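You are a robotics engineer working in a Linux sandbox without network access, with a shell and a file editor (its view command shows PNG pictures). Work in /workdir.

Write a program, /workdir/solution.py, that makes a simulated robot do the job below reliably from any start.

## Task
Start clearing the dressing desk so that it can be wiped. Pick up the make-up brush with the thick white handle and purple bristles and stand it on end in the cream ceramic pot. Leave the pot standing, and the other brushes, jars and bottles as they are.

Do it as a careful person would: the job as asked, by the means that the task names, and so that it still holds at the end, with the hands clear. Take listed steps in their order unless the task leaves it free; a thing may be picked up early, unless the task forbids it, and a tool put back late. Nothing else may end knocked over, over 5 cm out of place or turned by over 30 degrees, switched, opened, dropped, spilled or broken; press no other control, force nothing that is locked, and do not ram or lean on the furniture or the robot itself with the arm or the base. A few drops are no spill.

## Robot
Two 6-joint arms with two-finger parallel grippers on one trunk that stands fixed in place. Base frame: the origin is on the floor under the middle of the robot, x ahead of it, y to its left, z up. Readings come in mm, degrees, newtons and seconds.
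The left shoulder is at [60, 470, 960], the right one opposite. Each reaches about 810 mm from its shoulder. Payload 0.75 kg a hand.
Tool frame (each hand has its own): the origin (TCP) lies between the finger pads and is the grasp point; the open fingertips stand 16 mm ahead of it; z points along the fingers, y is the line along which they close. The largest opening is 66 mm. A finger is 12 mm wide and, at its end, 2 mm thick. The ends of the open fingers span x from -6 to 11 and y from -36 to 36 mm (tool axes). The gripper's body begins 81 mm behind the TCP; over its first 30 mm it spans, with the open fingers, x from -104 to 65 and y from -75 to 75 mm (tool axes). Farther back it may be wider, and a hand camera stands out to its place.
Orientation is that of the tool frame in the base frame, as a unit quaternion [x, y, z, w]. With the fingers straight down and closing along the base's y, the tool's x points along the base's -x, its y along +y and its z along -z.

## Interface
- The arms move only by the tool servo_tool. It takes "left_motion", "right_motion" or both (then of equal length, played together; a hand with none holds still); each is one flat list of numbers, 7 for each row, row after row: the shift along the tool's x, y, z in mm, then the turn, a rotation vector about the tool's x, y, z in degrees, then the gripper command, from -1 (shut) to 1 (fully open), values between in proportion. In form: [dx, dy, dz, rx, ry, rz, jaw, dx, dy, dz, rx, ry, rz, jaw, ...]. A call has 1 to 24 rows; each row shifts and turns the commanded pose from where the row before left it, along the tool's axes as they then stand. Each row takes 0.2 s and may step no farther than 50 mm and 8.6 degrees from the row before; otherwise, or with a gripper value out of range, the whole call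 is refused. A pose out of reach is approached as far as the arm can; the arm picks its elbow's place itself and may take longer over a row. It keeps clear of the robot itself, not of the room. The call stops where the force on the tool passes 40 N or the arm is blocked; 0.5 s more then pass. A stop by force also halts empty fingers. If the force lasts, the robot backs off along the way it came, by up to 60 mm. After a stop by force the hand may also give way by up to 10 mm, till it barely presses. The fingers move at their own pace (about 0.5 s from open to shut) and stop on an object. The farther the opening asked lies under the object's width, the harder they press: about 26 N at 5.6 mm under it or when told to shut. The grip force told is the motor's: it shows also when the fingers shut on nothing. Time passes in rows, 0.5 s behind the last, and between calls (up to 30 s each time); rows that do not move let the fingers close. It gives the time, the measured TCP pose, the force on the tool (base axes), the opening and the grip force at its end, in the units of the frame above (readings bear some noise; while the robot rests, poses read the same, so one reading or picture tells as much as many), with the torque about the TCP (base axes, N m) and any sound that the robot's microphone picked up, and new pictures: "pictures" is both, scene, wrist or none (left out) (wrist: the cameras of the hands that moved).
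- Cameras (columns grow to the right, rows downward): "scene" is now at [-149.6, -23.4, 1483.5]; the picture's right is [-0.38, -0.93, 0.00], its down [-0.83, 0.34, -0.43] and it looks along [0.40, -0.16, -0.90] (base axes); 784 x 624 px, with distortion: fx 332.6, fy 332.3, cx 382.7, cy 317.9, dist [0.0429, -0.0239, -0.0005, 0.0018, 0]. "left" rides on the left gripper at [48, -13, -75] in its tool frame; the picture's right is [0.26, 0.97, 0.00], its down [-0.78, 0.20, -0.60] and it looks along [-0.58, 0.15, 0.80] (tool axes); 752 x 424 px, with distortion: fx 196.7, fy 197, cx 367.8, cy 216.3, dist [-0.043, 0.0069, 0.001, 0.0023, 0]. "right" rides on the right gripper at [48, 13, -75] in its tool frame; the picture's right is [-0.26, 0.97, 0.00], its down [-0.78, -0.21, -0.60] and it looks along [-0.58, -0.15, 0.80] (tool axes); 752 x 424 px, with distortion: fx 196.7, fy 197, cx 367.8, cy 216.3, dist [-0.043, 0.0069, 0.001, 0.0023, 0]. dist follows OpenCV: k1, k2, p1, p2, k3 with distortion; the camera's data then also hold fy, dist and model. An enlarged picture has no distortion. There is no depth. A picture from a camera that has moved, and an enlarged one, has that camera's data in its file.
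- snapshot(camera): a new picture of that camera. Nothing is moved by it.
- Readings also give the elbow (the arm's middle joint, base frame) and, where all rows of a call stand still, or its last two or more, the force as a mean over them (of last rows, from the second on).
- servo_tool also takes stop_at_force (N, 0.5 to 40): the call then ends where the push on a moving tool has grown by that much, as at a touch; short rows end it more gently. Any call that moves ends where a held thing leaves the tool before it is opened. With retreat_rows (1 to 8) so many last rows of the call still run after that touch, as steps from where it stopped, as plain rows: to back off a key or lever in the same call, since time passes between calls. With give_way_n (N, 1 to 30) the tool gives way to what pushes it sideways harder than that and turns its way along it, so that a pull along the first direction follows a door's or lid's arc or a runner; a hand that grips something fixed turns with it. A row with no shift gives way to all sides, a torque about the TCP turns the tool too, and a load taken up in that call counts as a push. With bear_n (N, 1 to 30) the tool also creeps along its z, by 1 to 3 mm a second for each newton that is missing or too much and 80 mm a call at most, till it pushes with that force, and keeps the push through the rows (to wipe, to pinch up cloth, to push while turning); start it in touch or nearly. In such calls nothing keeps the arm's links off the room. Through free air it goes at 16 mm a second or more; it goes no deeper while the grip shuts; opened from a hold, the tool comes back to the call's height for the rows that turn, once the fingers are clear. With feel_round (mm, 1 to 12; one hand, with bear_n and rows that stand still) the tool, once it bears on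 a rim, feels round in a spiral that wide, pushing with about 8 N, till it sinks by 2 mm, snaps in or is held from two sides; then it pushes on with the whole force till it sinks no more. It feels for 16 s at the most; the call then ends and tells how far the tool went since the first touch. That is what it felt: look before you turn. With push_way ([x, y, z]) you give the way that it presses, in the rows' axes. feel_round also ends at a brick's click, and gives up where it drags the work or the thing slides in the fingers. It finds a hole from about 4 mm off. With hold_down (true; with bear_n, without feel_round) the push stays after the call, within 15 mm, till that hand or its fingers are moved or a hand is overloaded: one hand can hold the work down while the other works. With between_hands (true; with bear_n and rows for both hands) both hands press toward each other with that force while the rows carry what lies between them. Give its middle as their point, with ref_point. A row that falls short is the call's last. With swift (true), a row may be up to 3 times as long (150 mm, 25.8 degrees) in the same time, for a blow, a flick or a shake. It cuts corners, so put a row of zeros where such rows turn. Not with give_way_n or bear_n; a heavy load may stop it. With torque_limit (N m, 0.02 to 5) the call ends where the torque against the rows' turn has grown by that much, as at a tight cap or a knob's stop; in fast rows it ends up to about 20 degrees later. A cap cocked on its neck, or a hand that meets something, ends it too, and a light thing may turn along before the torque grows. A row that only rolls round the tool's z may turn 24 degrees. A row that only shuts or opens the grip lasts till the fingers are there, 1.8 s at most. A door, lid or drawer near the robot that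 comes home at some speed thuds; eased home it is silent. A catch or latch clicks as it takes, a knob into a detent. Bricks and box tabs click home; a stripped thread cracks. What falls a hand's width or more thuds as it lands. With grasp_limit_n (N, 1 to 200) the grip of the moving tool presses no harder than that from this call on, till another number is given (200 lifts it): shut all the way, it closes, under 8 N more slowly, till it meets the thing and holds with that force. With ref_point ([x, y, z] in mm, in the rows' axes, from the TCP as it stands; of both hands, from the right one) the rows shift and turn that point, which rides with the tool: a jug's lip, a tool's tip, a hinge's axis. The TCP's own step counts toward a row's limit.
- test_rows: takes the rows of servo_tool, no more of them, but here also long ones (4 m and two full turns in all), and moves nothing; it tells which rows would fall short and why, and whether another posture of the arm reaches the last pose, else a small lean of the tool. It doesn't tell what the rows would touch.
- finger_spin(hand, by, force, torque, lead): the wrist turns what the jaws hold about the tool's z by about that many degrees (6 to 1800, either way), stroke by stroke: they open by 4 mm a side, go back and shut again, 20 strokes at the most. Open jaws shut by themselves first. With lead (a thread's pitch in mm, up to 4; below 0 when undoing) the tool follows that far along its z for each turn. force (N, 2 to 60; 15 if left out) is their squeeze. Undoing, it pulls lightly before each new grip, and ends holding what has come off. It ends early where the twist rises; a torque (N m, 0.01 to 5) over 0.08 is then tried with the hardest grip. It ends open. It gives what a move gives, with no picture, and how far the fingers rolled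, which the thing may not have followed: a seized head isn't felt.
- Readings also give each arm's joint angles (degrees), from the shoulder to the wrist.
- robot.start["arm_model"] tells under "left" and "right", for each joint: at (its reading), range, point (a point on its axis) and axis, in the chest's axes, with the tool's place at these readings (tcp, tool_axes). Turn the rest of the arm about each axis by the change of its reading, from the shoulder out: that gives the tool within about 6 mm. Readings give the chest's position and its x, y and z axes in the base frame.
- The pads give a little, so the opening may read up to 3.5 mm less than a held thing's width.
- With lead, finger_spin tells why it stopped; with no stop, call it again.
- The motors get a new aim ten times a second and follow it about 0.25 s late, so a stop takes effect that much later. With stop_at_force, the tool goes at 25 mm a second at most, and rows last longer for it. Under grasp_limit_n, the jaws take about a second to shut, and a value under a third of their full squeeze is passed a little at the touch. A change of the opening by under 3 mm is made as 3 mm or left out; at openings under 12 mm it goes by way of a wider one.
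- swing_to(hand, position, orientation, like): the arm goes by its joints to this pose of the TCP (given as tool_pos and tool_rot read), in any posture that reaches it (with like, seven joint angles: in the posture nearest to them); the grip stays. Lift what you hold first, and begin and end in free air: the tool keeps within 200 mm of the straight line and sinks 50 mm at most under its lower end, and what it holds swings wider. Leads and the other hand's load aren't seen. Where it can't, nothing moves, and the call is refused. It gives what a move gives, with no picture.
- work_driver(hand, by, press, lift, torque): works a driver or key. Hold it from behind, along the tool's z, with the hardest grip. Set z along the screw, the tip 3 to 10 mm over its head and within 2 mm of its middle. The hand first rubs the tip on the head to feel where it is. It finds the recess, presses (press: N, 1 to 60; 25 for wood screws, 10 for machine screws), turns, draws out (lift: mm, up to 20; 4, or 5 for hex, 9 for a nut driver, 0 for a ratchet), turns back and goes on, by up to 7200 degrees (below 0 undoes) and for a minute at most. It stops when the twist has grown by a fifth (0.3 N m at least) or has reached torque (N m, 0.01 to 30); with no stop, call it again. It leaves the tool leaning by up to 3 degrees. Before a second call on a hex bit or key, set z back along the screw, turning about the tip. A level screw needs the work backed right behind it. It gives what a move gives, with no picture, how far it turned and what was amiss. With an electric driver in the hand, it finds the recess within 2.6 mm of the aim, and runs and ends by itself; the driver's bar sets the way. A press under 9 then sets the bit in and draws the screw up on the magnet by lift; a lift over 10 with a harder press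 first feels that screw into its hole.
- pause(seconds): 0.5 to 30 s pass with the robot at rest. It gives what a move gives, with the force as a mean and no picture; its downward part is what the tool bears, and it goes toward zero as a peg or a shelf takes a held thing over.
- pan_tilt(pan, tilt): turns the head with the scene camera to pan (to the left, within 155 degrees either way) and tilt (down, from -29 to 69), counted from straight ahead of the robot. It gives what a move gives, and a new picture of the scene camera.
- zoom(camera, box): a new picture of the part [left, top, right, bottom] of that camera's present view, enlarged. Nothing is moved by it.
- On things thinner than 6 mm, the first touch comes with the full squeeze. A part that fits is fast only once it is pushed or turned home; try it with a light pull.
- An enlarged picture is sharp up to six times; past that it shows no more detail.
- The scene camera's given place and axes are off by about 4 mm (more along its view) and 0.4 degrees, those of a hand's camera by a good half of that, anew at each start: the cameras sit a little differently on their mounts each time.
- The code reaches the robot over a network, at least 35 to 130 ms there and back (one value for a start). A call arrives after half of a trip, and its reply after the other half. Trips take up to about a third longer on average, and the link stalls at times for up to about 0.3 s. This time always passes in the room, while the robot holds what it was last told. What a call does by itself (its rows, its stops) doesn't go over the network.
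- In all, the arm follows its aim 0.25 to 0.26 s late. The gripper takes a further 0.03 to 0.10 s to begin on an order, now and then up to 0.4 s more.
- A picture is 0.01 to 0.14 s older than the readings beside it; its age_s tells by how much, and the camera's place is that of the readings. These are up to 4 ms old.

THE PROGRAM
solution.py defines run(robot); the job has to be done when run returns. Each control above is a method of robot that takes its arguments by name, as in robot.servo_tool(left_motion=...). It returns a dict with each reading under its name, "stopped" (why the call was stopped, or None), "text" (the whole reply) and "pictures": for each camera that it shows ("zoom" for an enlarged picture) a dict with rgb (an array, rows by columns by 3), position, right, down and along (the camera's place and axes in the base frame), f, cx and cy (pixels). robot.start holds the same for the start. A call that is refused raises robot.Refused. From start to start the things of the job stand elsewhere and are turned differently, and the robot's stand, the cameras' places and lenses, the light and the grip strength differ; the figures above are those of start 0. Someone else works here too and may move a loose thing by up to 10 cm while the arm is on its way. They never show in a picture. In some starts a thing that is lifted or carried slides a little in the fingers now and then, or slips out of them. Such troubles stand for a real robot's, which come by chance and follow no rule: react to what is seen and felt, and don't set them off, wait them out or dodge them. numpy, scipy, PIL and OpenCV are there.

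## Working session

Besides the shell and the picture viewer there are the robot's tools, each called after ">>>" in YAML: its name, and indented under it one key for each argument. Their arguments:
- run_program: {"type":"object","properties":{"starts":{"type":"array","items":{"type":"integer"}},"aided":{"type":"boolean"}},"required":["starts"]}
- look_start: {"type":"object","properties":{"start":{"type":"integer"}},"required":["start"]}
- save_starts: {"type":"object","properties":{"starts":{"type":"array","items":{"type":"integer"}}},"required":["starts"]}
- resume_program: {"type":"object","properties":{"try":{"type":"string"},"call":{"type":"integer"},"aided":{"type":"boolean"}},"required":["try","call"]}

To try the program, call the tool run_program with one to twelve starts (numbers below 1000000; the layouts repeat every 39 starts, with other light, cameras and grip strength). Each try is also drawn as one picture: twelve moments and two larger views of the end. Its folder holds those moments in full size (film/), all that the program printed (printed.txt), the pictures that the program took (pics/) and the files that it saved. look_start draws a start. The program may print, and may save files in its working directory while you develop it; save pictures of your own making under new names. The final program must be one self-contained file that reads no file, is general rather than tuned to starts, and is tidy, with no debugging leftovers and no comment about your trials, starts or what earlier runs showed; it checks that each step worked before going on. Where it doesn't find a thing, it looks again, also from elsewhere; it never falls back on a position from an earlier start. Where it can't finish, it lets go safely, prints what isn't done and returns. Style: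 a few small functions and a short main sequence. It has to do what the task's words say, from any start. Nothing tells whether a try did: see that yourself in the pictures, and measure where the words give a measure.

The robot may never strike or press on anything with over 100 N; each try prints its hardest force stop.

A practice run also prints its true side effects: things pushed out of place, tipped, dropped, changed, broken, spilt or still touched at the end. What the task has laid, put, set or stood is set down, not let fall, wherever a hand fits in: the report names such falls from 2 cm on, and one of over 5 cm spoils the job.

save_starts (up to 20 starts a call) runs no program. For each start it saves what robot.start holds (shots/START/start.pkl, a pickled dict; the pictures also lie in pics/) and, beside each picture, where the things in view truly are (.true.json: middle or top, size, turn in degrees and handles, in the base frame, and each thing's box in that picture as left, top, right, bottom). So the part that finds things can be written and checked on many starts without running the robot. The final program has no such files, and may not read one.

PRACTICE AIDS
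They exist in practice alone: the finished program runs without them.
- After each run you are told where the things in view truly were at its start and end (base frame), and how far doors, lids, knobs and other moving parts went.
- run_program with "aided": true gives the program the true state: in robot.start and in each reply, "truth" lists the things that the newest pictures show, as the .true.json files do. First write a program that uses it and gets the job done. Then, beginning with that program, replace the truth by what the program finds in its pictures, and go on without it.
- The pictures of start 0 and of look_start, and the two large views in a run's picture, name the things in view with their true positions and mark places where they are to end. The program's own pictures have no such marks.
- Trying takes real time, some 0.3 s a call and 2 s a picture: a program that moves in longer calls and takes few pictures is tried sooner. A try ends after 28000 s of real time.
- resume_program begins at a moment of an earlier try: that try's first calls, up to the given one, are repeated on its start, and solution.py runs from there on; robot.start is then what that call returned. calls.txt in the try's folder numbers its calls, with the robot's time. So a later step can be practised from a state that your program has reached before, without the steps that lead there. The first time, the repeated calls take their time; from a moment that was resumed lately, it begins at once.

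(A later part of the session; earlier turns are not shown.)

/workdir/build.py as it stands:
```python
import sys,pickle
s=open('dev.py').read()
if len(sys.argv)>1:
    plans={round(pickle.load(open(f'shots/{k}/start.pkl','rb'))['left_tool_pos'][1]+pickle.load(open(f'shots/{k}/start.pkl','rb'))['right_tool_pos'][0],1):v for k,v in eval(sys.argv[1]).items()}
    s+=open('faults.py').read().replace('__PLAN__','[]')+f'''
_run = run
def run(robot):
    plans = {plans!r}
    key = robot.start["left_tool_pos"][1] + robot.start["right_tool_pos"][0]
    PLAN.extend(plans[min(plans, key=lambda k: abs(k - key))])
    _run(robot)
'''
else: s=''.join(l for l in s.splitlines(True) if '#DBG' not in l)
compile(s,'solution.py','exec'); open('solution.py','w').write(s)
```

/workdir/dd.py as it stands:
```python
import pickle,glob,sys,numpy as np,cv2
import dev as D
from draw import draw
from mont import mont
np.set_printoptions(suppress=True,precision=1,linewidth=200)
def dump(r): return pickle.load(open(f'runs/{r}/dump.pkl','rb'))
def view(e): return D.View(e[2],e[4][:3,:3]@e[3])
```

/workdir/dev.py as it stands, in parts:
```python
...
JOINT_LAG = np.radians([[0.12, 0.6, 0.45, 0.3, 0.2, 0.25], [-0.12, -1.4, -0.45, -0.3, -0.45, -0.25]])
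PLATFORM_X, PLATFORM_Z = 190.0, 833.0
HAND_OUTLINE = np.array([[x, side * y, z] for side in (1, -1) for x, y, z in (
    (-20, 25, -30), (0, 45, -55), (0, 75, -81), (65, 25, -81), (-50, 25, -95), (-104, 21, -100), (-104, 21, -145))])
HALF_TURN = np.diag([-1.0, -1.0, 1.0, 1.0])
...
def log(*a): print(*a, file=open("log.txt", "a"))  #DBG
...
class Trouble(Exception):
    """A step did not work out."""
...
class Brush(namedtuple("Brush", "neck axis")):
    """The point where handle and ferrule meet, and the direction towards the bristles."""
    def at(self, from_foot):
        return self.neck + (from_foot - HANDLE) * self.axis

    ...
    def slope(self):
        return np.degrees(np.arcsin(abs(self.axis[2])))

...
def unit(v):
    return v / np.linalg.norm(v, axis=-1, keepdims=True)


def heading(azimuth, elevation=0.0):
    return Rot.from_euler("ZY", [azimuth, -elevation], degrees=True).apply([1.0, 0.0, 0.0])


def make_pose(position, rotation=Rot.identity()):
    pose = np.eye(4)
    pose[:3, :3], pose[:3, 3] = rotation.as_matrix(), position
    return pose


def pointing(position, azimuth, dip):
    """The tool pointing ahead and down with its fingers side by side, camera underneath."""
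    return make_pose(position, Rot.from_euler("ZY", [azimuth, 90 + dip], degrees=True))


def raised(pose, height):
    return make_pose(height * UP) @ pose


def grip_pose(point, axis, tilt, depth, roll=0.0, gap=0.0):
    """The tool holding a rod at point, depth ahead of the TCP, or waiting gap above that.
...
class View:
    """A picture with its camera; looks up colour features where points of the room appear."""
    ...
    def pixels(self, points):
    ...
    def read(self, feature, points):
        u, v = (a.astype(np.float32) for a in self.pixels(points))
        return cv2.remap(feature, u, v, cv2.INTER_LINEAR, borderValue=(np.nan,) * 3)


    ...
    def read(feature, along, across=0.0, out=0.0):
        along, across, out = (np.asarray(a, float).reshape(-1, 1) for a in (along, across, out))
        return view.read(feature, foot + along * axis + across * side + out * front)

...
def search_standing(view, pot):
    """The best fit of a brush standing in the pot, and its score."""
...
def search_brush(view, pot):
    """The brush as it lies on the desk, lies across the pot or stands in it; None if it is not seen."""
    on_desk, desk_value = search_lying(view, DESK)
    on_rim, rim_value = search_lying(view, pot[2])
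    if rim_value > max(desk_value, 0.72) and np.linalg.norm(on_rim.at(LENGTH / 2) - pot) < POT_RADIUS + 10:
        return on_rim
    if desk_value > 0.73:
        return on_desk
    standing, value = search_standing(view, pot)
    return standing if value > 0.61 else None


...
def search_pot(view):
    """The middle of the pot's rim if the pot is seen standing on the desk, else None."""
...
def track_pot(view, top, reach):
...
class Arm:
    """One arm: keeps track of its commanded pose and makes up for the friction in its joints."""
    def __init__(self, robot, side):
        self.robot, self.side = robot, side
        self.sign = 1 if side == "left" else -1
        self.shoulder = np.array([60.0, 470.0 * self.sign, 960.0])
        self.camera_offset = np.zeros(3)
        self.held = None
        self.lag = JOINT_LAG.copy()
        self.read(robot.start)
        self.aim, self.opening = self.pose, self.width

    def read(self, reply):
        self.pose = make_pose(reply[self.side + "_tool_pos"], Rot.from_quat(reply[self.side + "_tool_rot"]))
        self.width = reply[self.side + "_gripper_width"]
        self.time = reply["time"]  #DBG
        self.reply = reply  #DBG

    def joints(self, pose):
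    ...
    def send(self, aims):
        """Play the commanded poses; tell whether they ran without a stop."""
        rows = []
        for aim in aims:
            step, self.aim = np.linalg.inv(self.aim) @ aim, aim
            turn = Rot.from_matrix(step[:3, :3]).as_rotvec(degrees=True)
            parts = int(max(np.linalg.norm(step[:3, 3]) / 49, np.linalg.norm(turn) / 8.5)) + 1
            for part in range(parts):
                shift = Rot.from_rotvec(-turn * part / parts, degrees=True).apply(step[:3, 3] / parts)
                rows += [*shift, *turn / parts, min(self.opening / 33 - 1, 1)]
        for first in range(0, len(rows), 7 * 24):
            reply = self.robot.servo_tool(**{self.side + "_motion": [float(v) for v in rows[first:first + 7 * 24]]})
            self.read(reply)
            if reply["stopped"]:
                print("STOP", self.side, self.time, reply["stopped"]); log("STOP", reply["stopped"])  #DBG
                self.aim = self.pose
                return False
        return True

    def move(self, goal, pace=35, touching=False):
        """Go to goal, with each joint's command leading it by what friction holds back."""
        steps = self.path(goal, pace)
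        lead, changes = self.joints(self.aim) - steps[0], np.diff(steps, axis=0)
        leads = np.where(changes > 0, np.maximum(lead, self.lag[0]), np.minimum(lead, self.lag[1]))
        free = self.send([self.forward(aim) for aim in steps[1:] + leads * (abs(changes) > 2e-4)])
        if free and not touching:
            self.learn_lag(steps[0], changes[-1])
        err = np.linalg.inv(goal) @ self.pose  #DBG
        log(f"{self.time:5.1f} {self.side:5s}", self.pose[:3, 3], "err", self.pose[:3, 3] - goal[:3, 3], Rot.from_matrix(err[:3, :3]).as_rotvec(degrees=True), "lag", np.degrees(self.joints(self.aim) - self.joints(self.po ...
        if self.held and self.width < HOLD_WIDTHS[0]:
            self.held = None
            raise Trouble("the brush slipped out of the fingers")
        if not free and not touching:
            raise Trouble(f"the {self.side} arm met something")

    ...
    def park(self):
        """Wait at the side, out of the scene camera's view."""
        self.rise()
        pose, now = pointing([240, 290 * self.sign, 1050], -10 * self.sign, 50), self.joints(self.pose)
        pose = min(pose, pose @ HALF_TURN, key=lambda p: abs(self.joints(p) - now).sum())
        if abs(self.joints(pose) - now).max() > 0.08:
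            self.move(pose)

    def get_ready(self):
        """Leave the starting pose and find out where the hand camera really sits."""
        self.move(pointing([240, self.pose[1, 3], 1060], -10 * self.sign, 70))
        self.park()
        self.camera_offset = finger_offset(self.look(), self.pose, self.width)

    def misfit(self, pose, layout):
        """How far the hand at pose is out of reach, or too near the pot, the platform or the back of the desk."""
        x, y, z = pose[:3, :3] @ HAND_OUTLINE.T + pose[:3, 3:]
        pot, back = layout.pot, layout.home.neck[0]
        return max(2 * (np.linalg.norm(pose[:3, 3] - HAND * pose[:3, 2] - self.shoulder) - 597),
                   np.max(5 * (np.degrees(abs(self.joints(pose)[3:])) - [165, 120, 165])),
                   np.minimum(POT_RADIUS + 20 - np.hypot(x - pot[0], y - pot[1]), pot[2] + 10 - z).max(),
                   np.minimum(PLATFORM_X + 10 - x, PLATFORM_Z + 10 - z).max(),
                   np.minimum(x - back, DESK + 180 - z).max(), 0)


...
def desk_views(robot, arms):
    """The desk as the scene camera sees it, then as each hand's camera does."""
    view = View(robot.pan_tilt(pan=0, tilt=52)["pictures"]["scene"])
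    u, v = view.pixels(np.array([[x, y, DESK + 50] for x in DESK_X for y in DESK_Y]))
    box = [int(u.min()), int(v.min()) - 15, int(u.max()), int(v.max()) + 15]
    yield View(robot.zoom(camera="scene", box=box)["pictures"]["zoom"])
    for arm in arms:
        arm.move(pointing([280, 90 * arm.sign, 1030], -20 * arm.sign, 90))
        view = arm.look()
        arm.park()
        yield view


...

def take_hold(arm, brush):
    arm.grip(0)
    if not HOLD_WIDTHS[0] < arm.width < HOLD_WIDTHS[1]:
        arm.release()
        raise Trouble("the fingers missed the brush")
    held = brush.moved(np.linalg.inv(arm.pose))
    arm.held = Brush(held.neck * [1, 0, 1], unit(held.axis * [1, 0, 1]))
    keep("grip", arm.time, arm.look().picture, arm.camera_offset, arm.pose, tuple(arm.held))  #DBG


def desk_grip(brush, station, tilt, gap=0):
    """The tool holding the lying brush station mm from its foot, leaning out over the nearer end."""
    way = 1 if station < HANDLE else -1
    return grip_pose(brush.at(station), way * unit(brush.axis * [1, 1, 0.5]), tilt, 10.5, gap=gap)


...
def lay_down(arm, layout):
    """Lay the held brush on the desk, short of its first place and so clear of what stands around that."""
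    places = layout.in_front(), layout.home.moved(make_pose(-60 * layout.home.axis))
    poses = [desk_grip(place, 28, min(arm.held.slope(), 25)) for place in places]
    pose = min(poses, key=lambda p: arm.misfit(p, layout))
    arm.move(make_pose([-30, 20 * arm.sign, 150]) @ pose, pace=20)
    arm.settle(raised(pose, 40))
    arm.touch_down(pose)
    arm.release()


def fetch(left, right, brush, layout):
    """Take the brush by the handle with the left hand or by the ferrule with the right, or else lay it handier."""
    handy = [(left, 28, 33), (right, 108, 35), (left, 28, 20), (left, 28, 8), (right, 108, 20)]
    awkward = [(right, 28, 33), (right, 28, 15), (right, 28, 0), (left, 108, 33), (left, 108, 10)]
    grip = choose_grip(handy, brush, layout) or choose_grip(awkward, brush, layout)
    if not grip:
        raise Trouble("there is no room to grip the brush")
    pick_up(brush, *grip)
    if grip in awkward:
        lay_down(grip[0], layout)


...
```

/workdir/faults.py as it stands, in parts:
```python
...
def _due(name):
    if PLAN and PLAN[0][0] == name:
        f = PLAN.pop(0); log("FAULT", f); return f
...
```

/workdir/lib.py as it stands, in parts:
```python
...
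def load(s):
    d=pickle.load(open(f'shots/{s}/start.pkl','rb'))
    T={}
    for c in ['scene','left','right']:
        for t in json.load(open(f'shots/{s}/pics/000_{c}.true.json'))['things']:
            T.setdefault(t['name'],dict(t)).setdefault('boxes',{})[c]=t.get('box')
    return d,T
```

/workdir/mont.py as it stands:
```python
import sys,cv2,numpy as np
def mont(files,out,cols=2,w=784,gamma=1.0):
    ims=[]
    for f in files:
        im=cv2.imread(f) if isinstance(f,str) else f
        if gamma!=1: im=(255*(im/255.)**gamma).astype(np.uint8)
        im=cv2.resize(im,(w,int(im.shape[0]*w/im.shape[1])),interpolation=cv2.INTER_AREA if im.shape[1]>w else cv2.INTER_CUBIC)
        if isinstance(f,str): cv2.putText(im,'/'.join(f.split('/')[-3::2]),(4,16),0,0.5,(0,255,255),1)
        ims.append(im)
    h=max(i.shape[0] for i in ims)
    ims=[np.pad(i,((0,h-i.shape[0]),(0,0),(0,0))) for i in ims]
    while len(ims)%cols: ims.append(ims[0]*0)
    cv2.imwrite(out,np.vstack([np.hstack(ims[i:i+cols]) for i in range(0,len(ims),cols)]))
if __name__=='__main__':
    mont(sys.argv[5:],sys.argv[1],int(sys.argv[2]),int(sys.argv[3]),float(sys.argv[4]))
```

```bash
cd /workdir && python3 summ.py 018
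```

```text
tart26  p69
    L87(541,-74,az-20) l79 <FAULT ('move', -120, -40, 30, 20, 1)> b91/10 b76/4 b64/4 z3 G12.0 <misfits [ 0. 231. 41. 112. 168.]> b32/28 <TROUBLE the brush is not where it was> p69
    L87(438,-125,az25) l70 <misfits [215. 123. 207. 204. 60.]> <misfits [ 0. 0. 2. 280. 238.]> b90/20 b91/9 b82/4 z3 G12.0 p69
    L91(401,-63,az-28) l83 <misfits [ 8. 41. 0. 0. 20.]> b93/19 b86/3 b76/2 z3 G11.8 b81/12 b81/3 b84/1 b83/2 G13.9 H83(s113>114,t45>42) P69(-73,-7,39) H83(s114>114,t42>46) P61(-44,0,26) <TRUTH [ 14. 4. 153.] 10 146.0 believed [ 13. 1. 146.4] [ 8.1 0. 56.7]> P55(1,0,-62) p66 l57 l59 s65
tart27  p74
    L89(483,-34,az-20) l78 <misfits [ 0. 172. 0. 0. 117.]> b87/14 b83/3 b76/2 z3 G11.9 H76(s28>25,t32>36) b84/17 b85/2 b85/1 b86/1 G13.6 <FAULT ('reverse', -90, -35, 170)> p74
    L89(390,-56,az173) l65 <misfits [287. 16. 223. 162. 0.]> b84/14 b82/10 b78/2 z3 G13.6 P65(-101,15,50) P64(-90,5,24) <TRUTH [ 13. -3. 142.] 17 178.0 believed [ 21.9 -2.8 143.8] [15.1 -1.4 55.2]> P56(-16,4,-67) p71 l57 l61 s70
tart33  p74
    L90(420,-26,az-19) l74 <misfits [ 1. 144. 0. 0. 106.]> b90/13 b81/4 b72/2 z8 G11.8 H76(s27>26,t30>38) b84/13 b86/1 b85/1 b86/1 <FAULT ('refuse',)> <TROUBLE staged> H74(s26>27,t38>40) b84/13 b86/2 b85/1 b86/1 <FAULT ('refuse',)> <TROUBLE staged> p74
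    L92(333,-0,az-23) l73 <misfits [ 52. 100. 19. 0. 64.]> b93/15 b85/4 b65/12 z4 G0.0 <TROUBLE the fingers missed the brush> p74
    L92(344,-10,az-27) l72 <misfits [ 46. 105. 19. 0. 71.]> b78/14 b76/3 b69/3 z3 G0.0 <TROUBLE the fingers missed the brush> p74
    L93(344,-9,az-28) l71 <misfits [ 45. 105. 19. 0. 71.]> b79/12 b80/2 b80/1 z3 G0.0 <TROUBLE the fingers missed the brush> p74
    L92(344,-9,az-28) l71 <misfits [ 45. 105. 19. 0. 71.]> b77/14 b77/1 b73/2 z4 G0.0 <TROUBLE the fingers missed the brush> p74
    L93(346,-6,az-33) l74 <misfits [36. 98. 19. 0. 66.]> b78/12 b78/2 b81/2 z3 G0.0 <TROUBLE the fingers missed the brush> p74
    L92(346,-6,az-33) l74 <misfits [35. 98. 19. 0. 66.]> b80/11 b76/2 b77/3 z4 G0.0 <TROUBLE the fingers missed the brush> p74
    L93(346,-3,az-35) l72 <misfits [31. 95. 19. 0. 64.]> b78/10 b77/2 b79/2 z3 G0.0 <TROUBLE the fingers missed the brush>
tart36  p78
    L90(482,16,az-20) l78 <misfits [ 0. 231. 0. 0. 180.]> b81/17 b81/5 b72/1 z5 G12.1 H72(s29>27,t32>35) b80/27 b84/4 b85/2 b84/1 <FAULT ('refuse',)> <TROUBLE staged> H72(s27>26,t35>36) b81/28 b85/4 b85/1 b84/3 <FAULT ('refuse',)> <TROUBLE staged> p77
    L92(420,17,az-25) l75 <misfits [ 0. 110. 0. 0. 87.]> b85/16 b92/7 b78/5 z-0 G12.1 H71(s25>25,t37>40) b78/30 b83/3 b82/1 b80/1 G12.9 H77(s110>109,t45>47) P64(-84,-1,39) H79(s109>110,t47>43) P74(-58,3,27) <TRUTH [ 14. -11. 152.] 5 135.0 believed [ 12.7 -2.7 147. ] [ 7.9 -1.3 56.7]> P59(-4,-7,-65) p73 l63 l60 s60 l51 l55 s11 l50 l58 s52 <TROUBLE the brush is not to be seen> p73 l63 l62 s60 l54 l54 s11 l50 l57 s54 <TROUBLE the brush is not to be seen> p73 l64 l62 s62
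```

```bash
cd /workdir && awk '/misfits/{n++} n==2||n==3' runs/018_start33/log.txt | grep -v 'lying\|potsearch' | cut -c1-120 | sed 's/lag.*//' | head -24; python3 - <<'EOF'
from dd import *
D.log=lambda *a:print(*a)
E=dump('018_start33'); L=[e for e in E if e[0]=='left' and not e[9]]
ims=[]
for e in L[3:9]:
    v=view(e); im=e[2]['rgb'].copy(); b=D.Brush(*e[8]); side=D.unit(np.cross(b.axis,b.neck-v.eye))
    for sg in (1,-1):
        u,w=v.pixels(np.array([b.at(s)+sg*6.5*side for s in (0,15,30,45,60,75,90.5,128)]))
        for x,y in zip(u,w): cv2.circle(im,(int(x),int(y)),1,(255,0,0),-1)
    ims.append(im[:,126:626])
cv2.imwrite('pics/m1.png',np.vstack([np.hstack(ims[i:i+3]) for i in (0,3)])[:,:,::-1])
for r,p in (('018_start36',None),('012_start2001',None),('016_start17',None)):
  for e in [e for e in dump(r) if e[0]=='survey'][1:5]:
    v=D.View(e[2]); D.log=lambda *a:None
    if e[2]['rgb'].shape[0]>500: p=D.search_pot(v)
    q,val=D.track_pot(v,p,25); print(r,e[2]['rgb'].shape[0],q-p,round(val,2),round(D.search_standing(v,q)[1],2))
EOF
```

```text
   misfits [ 52. 100.  19.   0.  64.]
 80.3 left  [ 244.2   99.9 1038. ] err [ 3.9 -1.9 51.3] [-0.4  1.6 -1.2] 
 82.1 left  [288.8   1.7 903.4] err [  8.5 -20.1  36.7] [-4.4  3.8 -0.7] 
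   brush [347.5  -5.3 756.9] [ 88.2 -46.5   7.1] 0.93 d [14.2 -6.   0.9] local [ 36.  -26.5 154.7] [98.5  9.5 14.1]
 84.7 left  [293.5  25.5 811.2] err [-2.2  3.5  8.2] [-1.1  0.7 -0.2] 
 85.4 left  [287.6  41.4 796.9] err [-8.1 19.4 -6.1] [ 3.6 -4.1  0.6] 
 86.7 left  [300.7   8.8 841.4] err [  5.  -13.2  38.4] [-2.7  2.6 -1.3] 
   brush [343.4  -6.  758.2] [ 88.9 -45.6   4.6] 0.85 d [-4.  -0.6  1. ] local [ 35.4 -10.4  92.3] [98.5  0.4 17.3]
 88.6 left  [291.4  16.5 797.4] err [-0.9 -3.8 17.8] [-1.5  1.9 -0.1] 
 89.5 left  [284.4  34.  779.6] err [-7.9 13.7  0. ] [ 2.  -2.7 -0. ] 
 90.5 left  [291.4  23.4 779.4] err [-0.9  3.1 -0.2] [ 0.7 -0.5  0. ] 
   brush [344.8 -17.7 761.3] [ 87.9 -45.9  13. ] 0.65 d [  1.3 -11.7   4. ] local [72.7 12.5 28.1] [100.    0.6   2.3]
 92.2 left  [288.8  13.8 767.5] err [-5.4  5.1  4.4] [ 0.5 -1.3  0.3] 
 94.5 left  [285.3  15.4 808.9] grip 0 0.0 25.6
 96.7 left  [282.   14.9 851.3] grip 24 24.0 0.0
 98.5 left  [275.8   6.2 943.2] err [ 2.4 -9.9 32.5] [-0.6  0.8 -0.4] 
TROUBLE the fingers missed the brush
 99.6 left  [ 277.8   -6.3 1020.3] err [  2.  -12.5  40.3] [-1.5  1.9 -0.4] 
102.4 left  [ 230.7  304.6 1044.9] err [-9.3 14.6 -5.1] [ 0.7 -2.4  4.5] 
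   misfits [ 46. 105.  19.   0.  71.]
107.4 left  [256.1  90.9 981.3] err [ 2.9 -4.9 -5.4] [ 2.2 -2.4 -0.6] 
109.0 left  [291.5  16.3 858.2] err [-1.7  0.5 -8.5] [ 0.1 -0.6  0.4] 
   brush [353.8 -17.8 752.8] [ 83.4 -54.4  -8.9] 0.78 d [ 9.4 -8.6 -4.8] local [ 66.6   2.8 115.8] [97.1  9.8 21.6]
110.8 left  [305.7  17.5 803.3] err [-2.5  5.6 -4.4] [ 0.  -0.3 -0.7] 
018_start36 630 [-2.   0.5  2.4] 0.81 0.43
018_start36 630 [-2.   0.5  2.4] 0.79 0.61
018_start36 424 [-60.5   2.2  -2.8] 0.05 0.27
018_start36 424 [ 8.8 -3.   4.9] 0.34 0.46
012_start2001 630 [-5.8  2.7 10.4] 0.8 0.78
012_start2001 424 [-18.1  -7.7  14.6] 0.66 0.69
016_start17 630 [ 4.4 -1.8 -5.8] 0.8 0.48
016_start17 630 [ 3.5 -1.4 -4.5] 0.8 0.48
016_start17 424 [-54.7 -18.9  -2.4] 0.3 0.3
016_start17 424 [ 5.5 -5.  -6.4] 0.7 0.54
```

View /workdir/pics/m1.png

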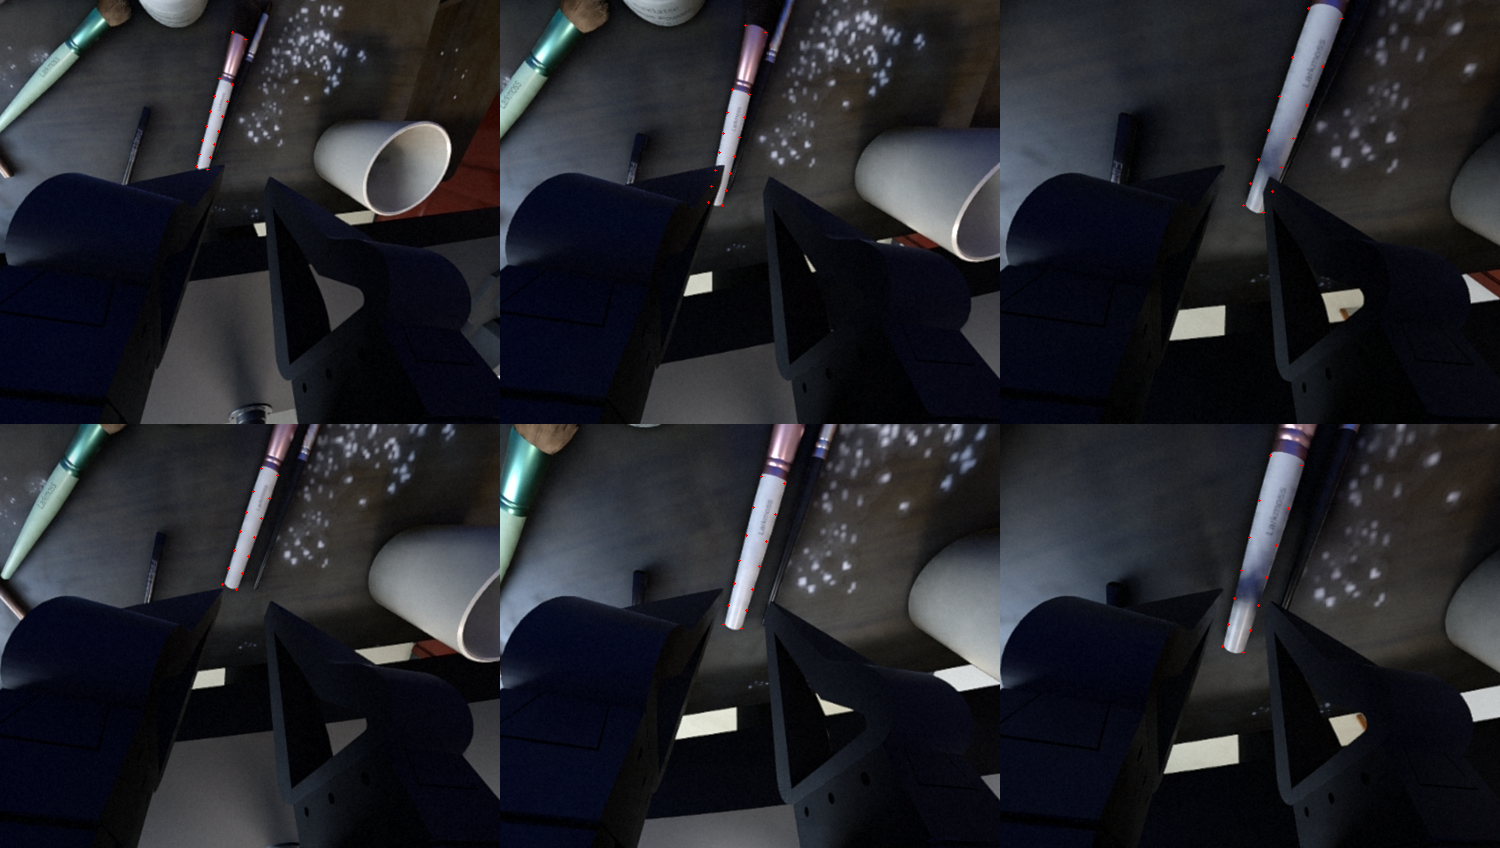

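```bash
cd /workdir && awk '/FAULT/{n++} n==2' runs/018_start33/log.txt | head -12 | cut -c1-175; sed -n 50,60p runs/018_start33/calls.txt | cut -c1-250; grep -h -i 'short\|clear\|reach' runs/0*/calls.txt | cut -c1-200 | sort | uniq -c | sort -rn | head -5; cat exp_common.py | head -30
```

```text
FAULT ('refuse',)
TROUBLE staged
 57.1 right [336.7 -43.7 972.1] err [ 0.   0.7 -7.9] [0.2 0.4 0.4] lag [0.04, -1.99, -0.66, -0.09, 0.52, 0.12] w 50.0 F [-1.8, -0.6, -8.7]
 59.8 right [ 238.6 -292.  1055.7] err [-1.4 -2.   5.7] [-0.5 -0.5  1. ] lag [-0.33, -0.92, 0.77, -0.02, -0.17, -0.42] w 50.0 F [5.4, 8.7, 2.7]
 62.0 left  [280.   32.2 916.4] err [ 2.6 -0.5  1.5] [ 0.2  0.8 -0.3] lag [0.36, -1.37, 0.51, -1.09, -0.5, 0.87] w 11.8 F [5.7, -18.7, -0.8]
 64.5 left  [309.8  14.  804.7] err [ 2.4  1.3 -0.2] [ 0.4  0.4 -0.5] lag [0.25, 0.78, -0.62, -0.76, -0.68, 0.73] w 11.8 F [-7.0, 14.3, 4.4]
 65.3 left  [306.4  10.6 804.4] err [-1.  -2.1 -0.5] [-0.3 -0.1  0.1] lag [-0.07, -1.56, -0.3, -0.38, -0.59, 0.42] w 11.8 F [-1.2, 3.2, -8.2]
 66.4 left  [306.    9.6 794. ] err [-1.4 -3.1 29.1] [-0.5 -0.1  0.1] lag [0.43, 4.27, 0.36, 2.73, -3.41, -3.48] w 11.8 F [-0.2, -1.1, 7.2]
 67.2 left  [306.1   9.6 793.8] err [-1.3 -3.1 28.9] [-0.6 -0.1  0.2] lag [0.54, 7.69, 0.74, 5.82, -6.15, -7.3] w 11.8 F [-0.4, -1.8, 6.4]
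 69.5 left  [302.1   8.7 834.7] grip 25.8 25.8 0.1
 71.2 left  [271.2  24.9 927.7] err [-7.7  9.  38.1] [ 1.9 -1.6  1.3] lag [0.45, 2.09, 5.13, 1.66, -8.27, -3.55] w 25.8 F [0.4, 1.2, -10.1]
 72.8 left  [ 274.5   15.1 1028.3] err [ 3.3 -9.8 48.3] [-0.   0.6  0.1] lag [0.6, -1.24, 9.68, 0.88, -9.48, -3.76] w 25.8 F [-1.4, 2.6, -9.3]
50 55.4 s snapshot
51 57.1 s servo_tool
52 59.8 s servo_tool
53 62.0 s servo_tool
54 64.5 s servo_tool
55 65.3 s servo_tool
56 66.4 s servo_tool
57 67.2 s servo_tool
58 68.1 s servo_tool
59 69.5 s servo_tool
60 71.2 s servo_tool
import numpy as np, pickle, atexit
from scipy.spatial.transform import Rotation as Rot
UP=np.array([0,0,1.])
LOG=[]
def unit(v): v=np.asarray(v,float); return v/np.linalg.norm(v)
def frame(z,y):
    z=unit(z);y=unit(np.array(y,float)-z*(np.array(y,float)@z))
    return Rot.from_matrix(np.c_[np.cross(y,z),y,z])
def heading(az,el=0):
    a,e=np.radians([az,el]); return np.array([np.cos(a)*np.cos(e),np.sin(a)*np.cos(e),np.sin(e)])
def grasp(d,tilt,roll=0):
    y=Rot.from_rotvec(d*np.radians(roll)).apply(unit(np.cross(d,UP)))
    return frame(np.cross(d,y),y)*Rot.from_rotvec([0,np.radians(tilt),0])
class Arm:
    def __init__(s,robot,h):
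        s.robot=robot;s.h=h;s.read(robot.start);s.jaw=s.r[h+'_gripper_width']/33-1;s.cp,s.cR=s.p,s.R
    def read(s,r):
        s.r=r;s.p,s.R=np.array(r[s.h+'_tool_pos']), Rot.from_quat(r[s.h+'_tool_rot'])
    def go(s,p,R=None,jaw=None,step=30,turn=8,hold=0,**kw):
        if jaw is not None:s.jaw=jaw/33-1
        if R is None: R=s.cR
        p=np.array(p,float)
        n=int(max(1,np.ceil(np.linalg.norm(p-s.cp)/step),np.ceil(np.degrees((s.cR.inv()*R).magnitude())/turn)))
        rv=(s.cR.inv()*R).as_rotvec()/n; dp=(p-s.cp)/n
        rows=[];C=s.cR
        for i in range(n):
            rows.append([*C.inv().apply(dp),*np.degrees(rv),s.jaw]); C=C*Rot.from_rotvec(rv)
        rows+=[[0]*6+[s.jaw]]*hold
        for i in range(0,len(rows),24):
            r=s.robot.servo_tool(**{s.h+'_motion':[float(v) for row in rows[i:i+24] for v in row]},**kw)
```

```bash
cd /workdir && cp dev.py solution.py && cat >> solution.py <<'EOF'


def run(robot):
    arm = Arm(robot, "left"); arm.opening = 0
    def show(tag, r):
        print(tag, r["stopped"], "|", " ".join(l for l in r["text"].split("\n") if not l.startswith(("left_", "right_", "chest", "head", "time"))), r["left_tool_pos"], [k for k in r if not k.startswith(("left_", "right_"))] if tag == "down" else "")
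    down = arm.pose[:3, :3].T @ [0, 0, -5.0]
    rows = [*map(float, down), 0, 0, 0, -1]
    print(robot.test_rows(left_motion=rows * 8)["text"][:600])
    show("down", robot.servo_tool(left_motion=rows * 8))
    show("still", robot.servo_tool(left_motion=[0, 0, 0, 0, 0, 0, -1] * 2))
    for k in range(3):
        show("up20", robot.servo_tool(left_motion=[*map(float, -down), 0, 0, 0, -1] * 4))
EOF
```

```text
(no output)
```

>>> resume_program:
  try: "018_start33"
  call: 55

```text
start 33: the program ran to its end; ended at 72 s after 6 calls; force stops 0; side effects: blush brush is still touched; picture: runs/019_start33/film.png
truly, at the start (base frame, mm): blush brush middle [431.0, -28.0, 757.0], turned 160.0 degrees; brush pot middle [274.0, -145.0, 798.0], turned -19.0 degrees; lotion pump middle [483.0, -88.0, 907.0], slid to -0.0 (shut 0.0, open 9.0); face powder jar lid middle [426.0, 34.0, 791.0], turned -100.0 degrees; cleansing balm jar lid middle [448.0, 107.0, 790.0], turned -90.0 degrees; face cream jar lid middle [446.0, 180.0, 793.0], turned -70.0 degrees; face powder jar middle [426.0, 34.0, 769.0], turned -100.0 degrees; powder brush middle [368.0, 150.0, 757.0], turned 120.0 degrees; eyeliner pen middle [291.0, 99.0, 754.0], turned -34.0 degrees; cleansing balm jar middle [448.0, 107.0, 767.0], turned -90.0 degrees; foundation cap middle [442.0, 233.0, 804.0], turned -84.0 degrees; lip brush middle [345.0, -17.0, 753.0], turned 153.0 degrees; eyeliner pen cap middle [257.0, 119.0, 754.0], turned -30.0 degrees; toner cap middle [468.0, -167.0, 903.0], turned -90.0 degrees; face cream jar middle [446.0, 180.0, 770.0], turned -70.0 degrees; tissue pack middle [506.0, -412.0, 1144.0], turned -89.0 degrees
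truly, at the end (base frame, mm): blush brush middle [362.0, -3.0, 807.0], turned -7.0 degrees; brush pot middle [274.0, -145.0, 798.0], turned -19.0 degrees; lip brush middle [345.0, -17.0, 753.0], turned 153.0 degrees; eyeliner pen middle [291.0, 99.0, 754.0], turned -34.0 degrees; face powder jar lid middle [426.0, 34.0, 791.0], turned -100.0 degrees; face powder jar middle [426.0, 34.0, 769.0], turned -100.0 degrees; eyeliner pen cap middle [257.0, 119.0, 754.0], turned -30.0 degrees; powder brush middle [368.0, 150.0, 757.0], turned 120.0 degrees; cleansing balm jar lid middle [448.0, 107.0, 790.0], turned -90.0 degrees; cleansing balm jar middle [448.0, 107.0, 767.0], turned -90.0 degrees; lotion pump bottle middle [481.0, -88.0, 822.0], turned -90.0 degrees; lotion pump middle [483.0, -88.0, 907.0], slid to -0.0 (shut 0.0, open 9.0); face cream jar lid middle [446.0, 180.0, 793.0], turned -70.0 degrees; face cream jar middle [446.0, 180.0, 770.0], turned -70.0 degrees; lip liner middle [321.0, 240.0, 754.0], turned -173.0 degrees; toner bottle middle [468.0, -167.0, 827.0], turned -90.0 degrees
truly, parts that move: lotion pump slides from 0 (shut) to 9 (open) mm: -0 at the start, -0 to -0 on the way, -0 at the end
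left hand would fall short: row 8 (row 8: the arm would meet the robot's body; short by 4.0 mm and 0.0 degrees; no clear posture reaches the last pose from here; it does with the tool turned by [-13.0, 4.0, -7.0] degrees about the base axes)
down None | left hand out of reach, approached as far as the arm can: row 8 (row 8: the arm would meet the robot's body; short by 5.0 mm and 0.0 degrees) left joints allow a turn about the tool's z of: [70.0, -10.0] [309.1, 2.9, 790.9] ['stopped', 'text', 'time', 'left hand out of reach, approached as far as the arm can', "left joints allow a turn about the tool's z of", 'chest position', 'chest axes', 'head pan, tilt', 'pictures']
still None | left joints allow a turn about the tool's z of: [70.0, -10.0] [309.2, 2.6, 790.9] 
up20 None | left joints allow a turn about the tool's z of: [60.0, -280.0] [306.8, 6.8, 790.7] 
up20 None | left joints allow a turn about the tool's z of: [60.0, -280.0] [306.1, 8.8, 807.7] 
up20 None | left joints allow a turn about the tool's z of: [60.0, -280.0] [306.1, 9.1, 827.9]
```

```bash
cd /workdir && cp dev.py solution.py && cat >> solution.py <<'EOF'


def run(robot):
    arm = Arm(robot, "left"); arm.opening = 0
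    out = []
    for tilt in (0, 8, 20, 33):
        for az in (-20, -50):
            for x in range(230, 370, 10):
                goal = grip_pose(np.array([x, 0, 757.0]), heading(az), tilt, 10.5)
                rows, prev = [], arm.aim
                for g in (raised(goal, 130), goal):
                    st = np.linalg.inv(prev) @ g; prev = g
                    rows += [*st[:3, 3], *Rot.from_matrix(st[:3, :3]).as_rotvec(degrees=True), -1]
                r = robot.test_rows(left_motion=[float(v) for v in rows])
                out.append((tilt, az, x, goal, r["text"]))
    pickle.dump(out, open("rows.pkl", "wb"))
    arm.move(raised(arm.pose, 200))
    P = pointing([240, 290, 1050], -10, 50) @ HALF_TURN
    arm.move(P)
    r = robot.swing_to(hand="left", position=P[:3, 3].tolist(), orientation=Rot.from_matrix(P[:3, :3]).as_quat().tolist(), like=arm.reply["left_joint angles"])
    t = arm.time; arm.read(r); print(round(arm.time - t, 1), arm.pose[:3, 3], r["left_joint angles"]); arm.aim = P; arm.lag = JOINT_LAG.copy()
    for g in (make_pose([30, -60, 60]) @ P, P, make_pose([-30, 60, -60]) @ P, P):
        arm.move(g); print(arm.pose[:3, 3] - g[:3, 3], np.degrees(arm.joints(arm.aim) - arm.joints(arm.pose)))
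EOF
```

```text
(no output)
```

>>> resume_program:
  try: "018_start33"
  call: 55

```text
start 33: the program ran to its end; ended at 79 s after 119 calls; force stops 0; side effects: blush brush is still touched; picture: runs/020_start33/film.png
truly, at the start (base frame, mm): blush brush middle [431.0, -28.0, 757.0], turned 160.0 degrees; brush pot middle [274.0, -145.0, 798.0], turned -19.0 degrees; lotion pump middle [483.0, -88.0, 907.0], slid to -0.0 (shut 0.0, open 9.0); face powder jar lid middle [426.0, 34.0, 791.0], turned -100.0 degrees; cleansing balm jar lid middle [448.0, 107.0, 790.0], turned -90.0 degrees; face cream jar lid middle [446.0, 180.0, 793.0], turned -70.0 degrees; face powder jar middle [426.0, 34.0, 769.0], turned -100.0 degrees; powder brush middle [368.0, 150.0, 757.0], turned 120.0 degrees; eyeliner pen middle [291.0, 99.0, 754.0], turned -34.0 degrees; cleansing balm jar middle [448.0, 107.0, 767.0], turned -90.0 degrees; foundation cap middle [442.0, 233.0, 804.0], turned -84.0 degrees; lip brush middle [345.0, -17.0, 753.0], turned 153.0 degrees; eyeliner pen cap middle [257.0, 119.0, 754.0], turned -30.0 degrees; toner cap middle [468.0, -167.0, 903.0], turned -90.0 degrees; face cream jar middle [446.0, 180.0, 770.0], turned -70.0 degrees; tissue pack middle [506.0, -412.0, 1144.0], turned -89.0 degrees
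truly, at the end (base frame, mm): blush brush middle [297.0, 285.0, 1031.0], turned 27.0 degrees; brush pot middle [274.0, -145.0, 798.0], turned -19.0 degrees; toner cap middle [468.0, -167.0, 903.0], turned -90.0 degrees; lip liner middle [321.0, 240.0, 754.0], turned -173.0 degrees; tissue pack middle [506.0, -412.0, 1144.0], turned -89.0 degrees; lip balm middle [349.0, 285.0, 757.0], turned -174.0 degrees; eyeliner brush middle [354.0, 333.0, 753.0], turned -37.0 degrees; lip liner cap middle [354.0, 245.0, 754.0], turned -172.0 degrees; lip balm cap middle [373.0, 290.0, 757.0], turned -169.0 degrees; foundation cap middle [442.0, 233.0, 804.0], turned -84.0 degrees; eyebrow brush middle [399.0, 269.0, 756.0], turned -85.0 degrees; eyeshadow brush middle [392.0, 335.0, 755.0], turned 157.0 degrees; eyeliner pen cap middle [257.0, 119.0, 754.0], turned -30.0 degrees; eyebrow pencil cap middle [355.0, 427.0, 755.0], turned 54.0 degrees; face cream jar lid middle [446.0, 180.0, 793.0], turned -70.0 degrees; foundation bottle middle [442.0, 233.0, 777.0], turned -84.0 degrees
truly, parts that move: lotion pump slides from 0 (shut) to 9 (open) mm: -0 at the start, -0 to -0 on the way, -0 at the end; pencil drawer slides from 0 (shut) to 190 (open) mm: 68 at the start, 68 to 68 on the way, 68 at the end
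0.8 [ 239.1  292.6 1046.5] [71.1, -37.2, 0.0, 133.9, -37.7, 66.5, -108.7]
[-1.9 -0.1 -4.1] [ 0.4  0.4 -1.4 -0.2  0.2  0.4]
[-0.7  0.5  0.6] [-0.  -1.1  0.4  0.3 -0.5 -0.1]
[0.3 0.4 0.5] [-0.4 -0.9  0.3  0.5  0.5 -0.4]
[-0.4  0.6 -3.3] [ 0.2  0.  -1.   0.1  0.2  0.4]
```

```bash
cd /workdir && python3 - <<'EOF'
from dd import *
import re
O=pickle.load(open(glob.glob('runs/020*/rows.pkl')[0],'rb')); last=None
for tilt,az,x,g,t in O:
    X,Y,Z=g[:3,:3]@D.HAND_OUTLINE.T+g[:3,3:]
    m=np.minimum(200-X,843-Z).max(); s=re.findall(r'row 2: (.*?); short by ([\d.]+)',t)
    if (tilt,az)!=last: print('\n',tilt,az,end=': '); last=(tilt,az)
    print(f'{m:.0f}/{(s[0][1][:-2]+("" if "body" in s[0][0] else "*")) if s else "ok"}',end=' ')
print(O[-1][4][:200])
EOF
```

```text
 0 -20: 0/ok -10/ok -20/ok -20/ok -20/ok -22/ok -24/ok -24/ok -24/ok -24/ok -24/ok -32/ok -42/ok -52/ok 
 0 -50: 6/ok -4/ok -6/ok -6/ok -11/ok -21/ok -24/ok -24/ok -25/ok -35/ok -45/ok -55/ok -65/ok -75/ok 
 8 -20: 5/ok -4/ok -9/ok -9/ok -9/ok -9/ok -9/ok -9/ok -9/ok -9/ok -9/ok -19/ok -29/ok -39/ok 
 8 -50: 12/ok 2/ok -4/ok -4/ok -4/ok -9/ok -9/ok -9/ok -16/ok -26/ok -36/ok -46/ok -53/ok -62/ok 
 20 -20: 19/8 19/ok 19/ok 19/ok 19/ok 19/ok 19/ok 19/ok 19/ok 17/ok 7/ok -3/ok -13/ok -23/ok 
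 20 -50: 21/7 19/ok 19/ok 19/ok 19/ok 19/ok 15/ok 5/ok -5/ok -15/ok -24/ok -25/ok -35/ok -45/ok 
 33 -20: 52/31 52/31 52/31 52/30 52/30 52/30 52/29 48/29 38/29 28/25 18/19 14/ok 14/ok 11/ok 
 33 -50: 52/34 52/32 52/32 52/32 42/32 32/30 22/22 14/ok 14/ok 8/ok -2/ok -12/ok -22/ok -32/ok every row is in reach
```

```bash
cd /workdir && python3 - <<'EOF'
from dd import *
S=[e for e in dump('018_start36') if e[0]=='survey']; T=[e for e in dump('016_start17') if e[0]=='survey']
ims=[S[3][2]['rgb'],S[4][2]['rgb'],T[3][2]['rgb'],S[2][2]['rgb'][100:524,16:768]]
cv2.imwrite('pics/m1.png',np.vstack([np.hstack(ims[i:i+2]) for i in (0,2)])[:,:,::-1])
EOF
```

```text
(no output)
```

View /workdir/pics/m1.png

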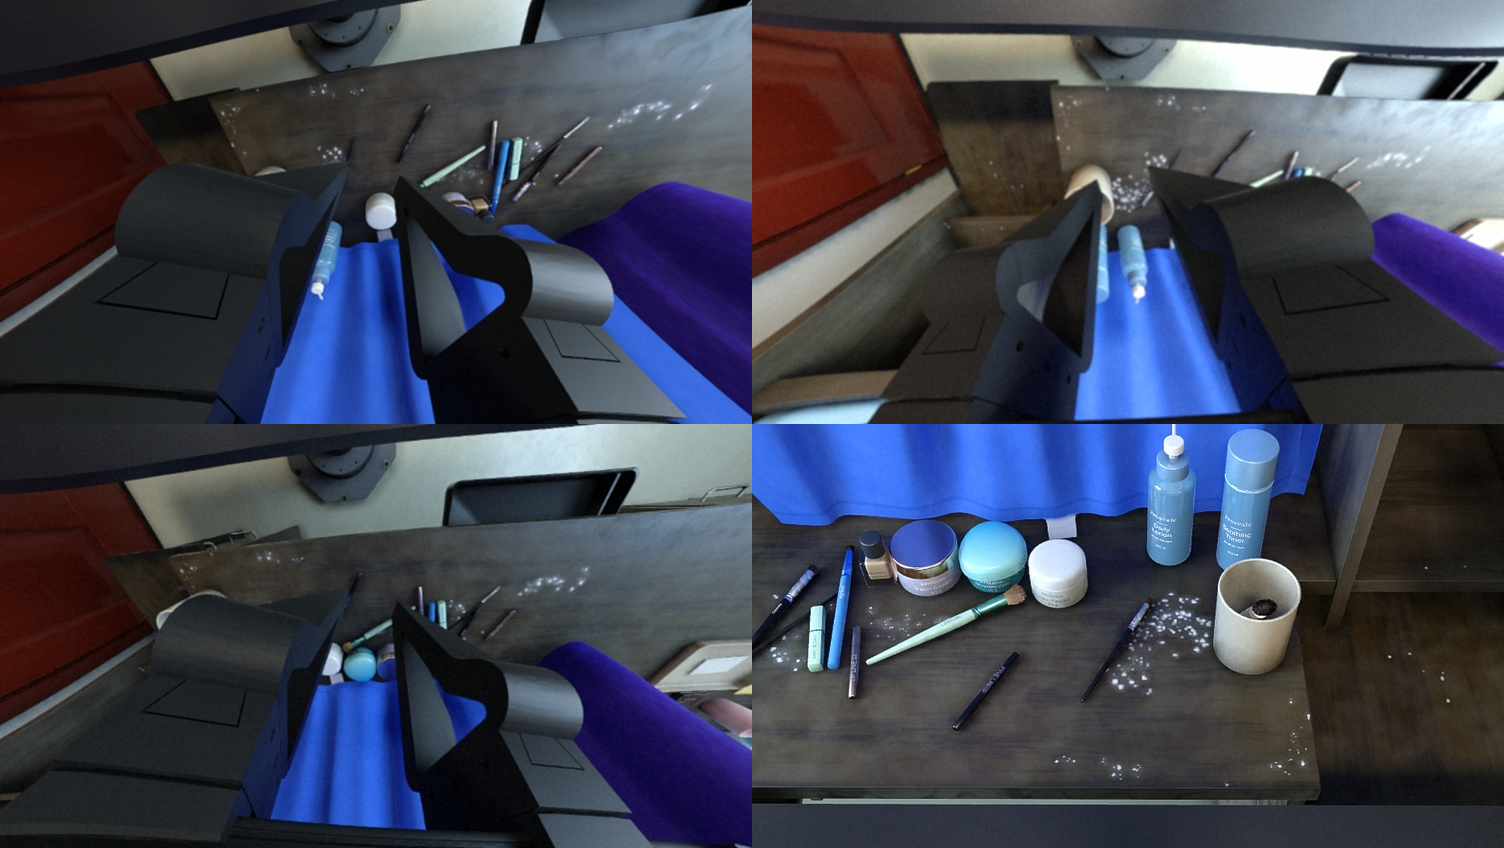

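```bash
cd /workdir && python3 - <<'EOF'
s=open('dev.py').read()
def rep(a,b,n=1):
    global s
    assert s.count(a)==n,(s.count(a),a)
    s=s.replace(a,b)
rep('''    standing, value = search_standing(view, pot)
    return standing if value > 0.61 else None''','''    standing, value = search_standing(view, track_pot(view, pot, 20)[0])
    return standing if value > 0.6 else None''')
rep('''    for arm in arms:
        arm.move(pointing([280, 90 * arm.sign, 1030], -20 * arm.sign, 90))
''','''    for arm, place in zip(arms, ([310, 70, 1060], [290, -300, 1060])):
        arm.move(pointing(place, -55 * arm.sign, 57))
''')
rep('''        self.lag = JOINT_LAG.copy()
        self.read(robot.start)
        self.aim, self.opening = self.pose, self.width
''','''        self.lag = JOINT_LAG.copy()
        self.read(robot.start)
        self.aim, self.aim_known, self.opening = self.pose, True, self.width
''')
rep('''        self.time = reply["time"]  #DBG''','''        self.angles = reply[self.side + "_joint angles"]
        self.time = reply["time"]  #DBG''')
rep('''tell whether they ran without a stop."""''','''tell whether they ran without a stop or falling short."""''')
rep('''            if reply["stopped"]:
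                print("STOP", self.side, self.time, reply["stopped"]); log("STOP", reply["stopped"])  #DBG
                self.aim = self.pose
''','''            if reply["stopped"] or "out of reach" in reply["text"]:
                log("STOP", reply["stopped"] or reply["text"].split("out of reach")[1][:120])  #DBG
                self.aim, self.aim_known = self.pose, False
''')
rep('raise Trouble(f"the {self.side} arm met something")','raise Trouble(f"the {self.side} arm did not get through")')
rep('''        if abs(self.joints(pose) - now).max() > 0.08:
            self.move(pose)
''','''        if abs(self.joints(pose) - now).max() > 0.08:
            self.move(pose)
        if not self.aim_known:
            self.reset_aim()

    def reset_aim(self):
        """Command the present pose outright, since a broken-off call leaves the commanded one unknown."""
        aim = self.pose
        self.read(self.robot.swing_to(hand=self.side, position=aim[:3, 3].tolist(), like=self.angles,
                                      orientation=Rot.from_matrix(aim[:3, :3]).as_quat().tolist()))
        self.aim, self.aim_known, self.lag = aim, True, JOINT_LAG.copy()
''')
rep("np.minimum(PLATFORM_X + 10 - x, PLATFORM_Z + 10 - z).max(),","2 * np.minimum(PLATFORM_X + 7 - x, PLATFORM_Z + 7 - z).max(),")
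rep("poses = [desk_grip(place, 28, min(arm.held.slope(), 25)) for place in places]","poses = [desk_grip(place, 28, min(arm.held.slope(), tilt)) for tilt in (30, 14) for place in places]")
rep("(left, 28, 20), (left, 28, 8), (right, 108, 20)]","(left, 28, 20), (left, 28, 10), (right, 108, 18)]")
rep("(right, 28, 15), (right, 28, 0)","(right, 28, 14), (right, 28, 0)")
open('dev.py','w').write(s)
EOF
cat >> faults.py <<'EOF'
_search_brush = search_brush
def search_brush(view, pot):
    found = _search_brush(view, pot)
    return None if _due("blind") else found
EOF
sed -i 's/^def take_hold(arm, brush):$/def take_hold(arm, brush):\n    if arm.side == "left" and _due("far"): arm.move(make_pose([-110, 0, 25]) @ arm.pose, pace=10)/' faults.py
P='{33:[("refuse",),("refuse",),("lift",)],36:[("blind",),("far",),("carry",)],25:[("blind",),("blind",),("pot",50,80)]}'; python3 build.py "$P"
```

```text
(no output)
```

>>> run_program:
  starts: [33]

```text
start 33: the program ran to its end; ended at 161 s after 137 calls; force stops 0; side effects: none; picture: runs/021_start33/film.png
truly, at the start (base frame, mm): blush brush middle [431.0, -28.0, 757.0], turned 160.0 degrees; brush pot middle [274.0, -145.0, 798.0], turned -19.0 degrees; lotion pump middle [483.0, -88.0, 907.0], slid to -0.0 (shut 0.0, open 9.0); face powder jar lid middle [426.0, 34.0, 791.0], turned -100.0 degrees; cleansing balm jar lid middle [448.0, 107.0, 790.0], turned -90.0 degrees; face cream jar lid middle [446.0, 180.0, 793.0], turned -70.0 degrees; face powder jar middle [426.0, 34.0, 769.0], turned -100.0 degrees; powder brush middle [368.0, 150.0, 757.0], turned 120.0 degrees; eyeliner pen middle [291.0, 99.0, 754.0], turned -34.0 degrees; cleansing balm jar middle [448.0, 107.0, 767.0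], turned -90.0 degrees; foundation cap middle [442.0, 233.0, 804.0], turned -84.0 degrees; lip brush middle [345.0, -17.0, 753.0], turned 153.0 degrees; eyeliner pen cap middle [257.0, 119.0, 754.0], turned -30.0 degrees; toner cap middle [468.0, -167.0, 903.0], turned -90.0 degrees; face cream jar middle [446.0, 180.0, 770.0], turned -70.0 degrees; tissue pack middle [506.0, -412.0, 1144.0], turned -89.0 degrees
truly, at the end (base frame, mm): blush brush middle [288.0, -147.0, 825.0], turned 131.0 degrees; brush pot middle [274.0, -145.0, 798.0], turned -19.0 degrees; toner cap middle [468.0, -167.0, 903.0], turned -90.0 degrees; tissue pack middle [506.0, -412.0, 1144.0], turned -89.0 degrees; lip liner middle [321.0, 240.0, 754.0], turned -173.0 degrees; lip balm middle [349.0, 285.0, 757.0], turned -174.0 degrees; eyeliner brush middle [354.0, 333.0, 753.0], turned -37.0 degrees; lip liner cap middle [354.0, 245.0, 754.0], turned -172.0 degrees; lip balm cap middle [373.0, 290.0, 757.0], turned -169.0 degrees; foundation cap middle [442.0, 233.0, 804.0], turned -84.0 degrees; eyebrow brush middle [399.0, 269.0, 756.0], turned -85.0 degrees; eyeshadow brush middle [392.0, 335.0, 755.0], turned 157.0 degrees; eyeliner pen cap middle [257.0, 119.0, 754.0], turned -30.0 degrees; eyebrow pencil cap middle [355.0, 427.0, 755.0], turned 54.0 degrees; face cream jar lid middle [446.0, 180.0, 793.0], turned -70.0 degrees; toner bottle middle [468.0, -167.0, 827.0], turned -90.0 degrees
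truly, parts that move: lotion pump slides from 0 (shut) to 9 (open) mm: -0 at the start, -0 to -0 on the way, -0 at the end
Setback: staged
Setback: staged
Setback: the brush slipped out of the fingers
The brush stands in the pot.
```

```bash
cd /workdir && python3 summ.py 021
```

```text
tart33  p74
    L90(420,-27,az-19) l73 <misfits [ 0. 144. 0. 0. 101.]> b88/13 b79/4 b73/4 z8 G12.0 H74(s29>28,t30>39) b85/12 b86/1 b85/1 b85/1 <FAULT ('refuse',)> <TROUBLE staged> H75(s28>29,t39>38) b84/13 b86/2 b86/1 b87/1 <FAULT ('refuse',)> <TROUBLE staged> p74
    L93(312,-44,az-20) l73 <misfits [98. 82. 32. 0. 56.]> b79/13 b77/2 b73/3 z2 G11.8 <FAULT ('lift',)> G0.0 <TROUBLE the brush slipped out of the fingers> p74
    L91(286,-33,az-21) l72 <misfits [98. 54. 32. 0. 29.]> b79/13 b77/4 b73/4 z2 G11.8 b84/13 b86/2 b86/1 b86/1 G13.5 H83(s109>109,t43>39) P64(-98,-1,37) H81(s109>110,t39>41) P67(-54,2,24) P60(0,2,-63) p73 l59 l61 s71
```

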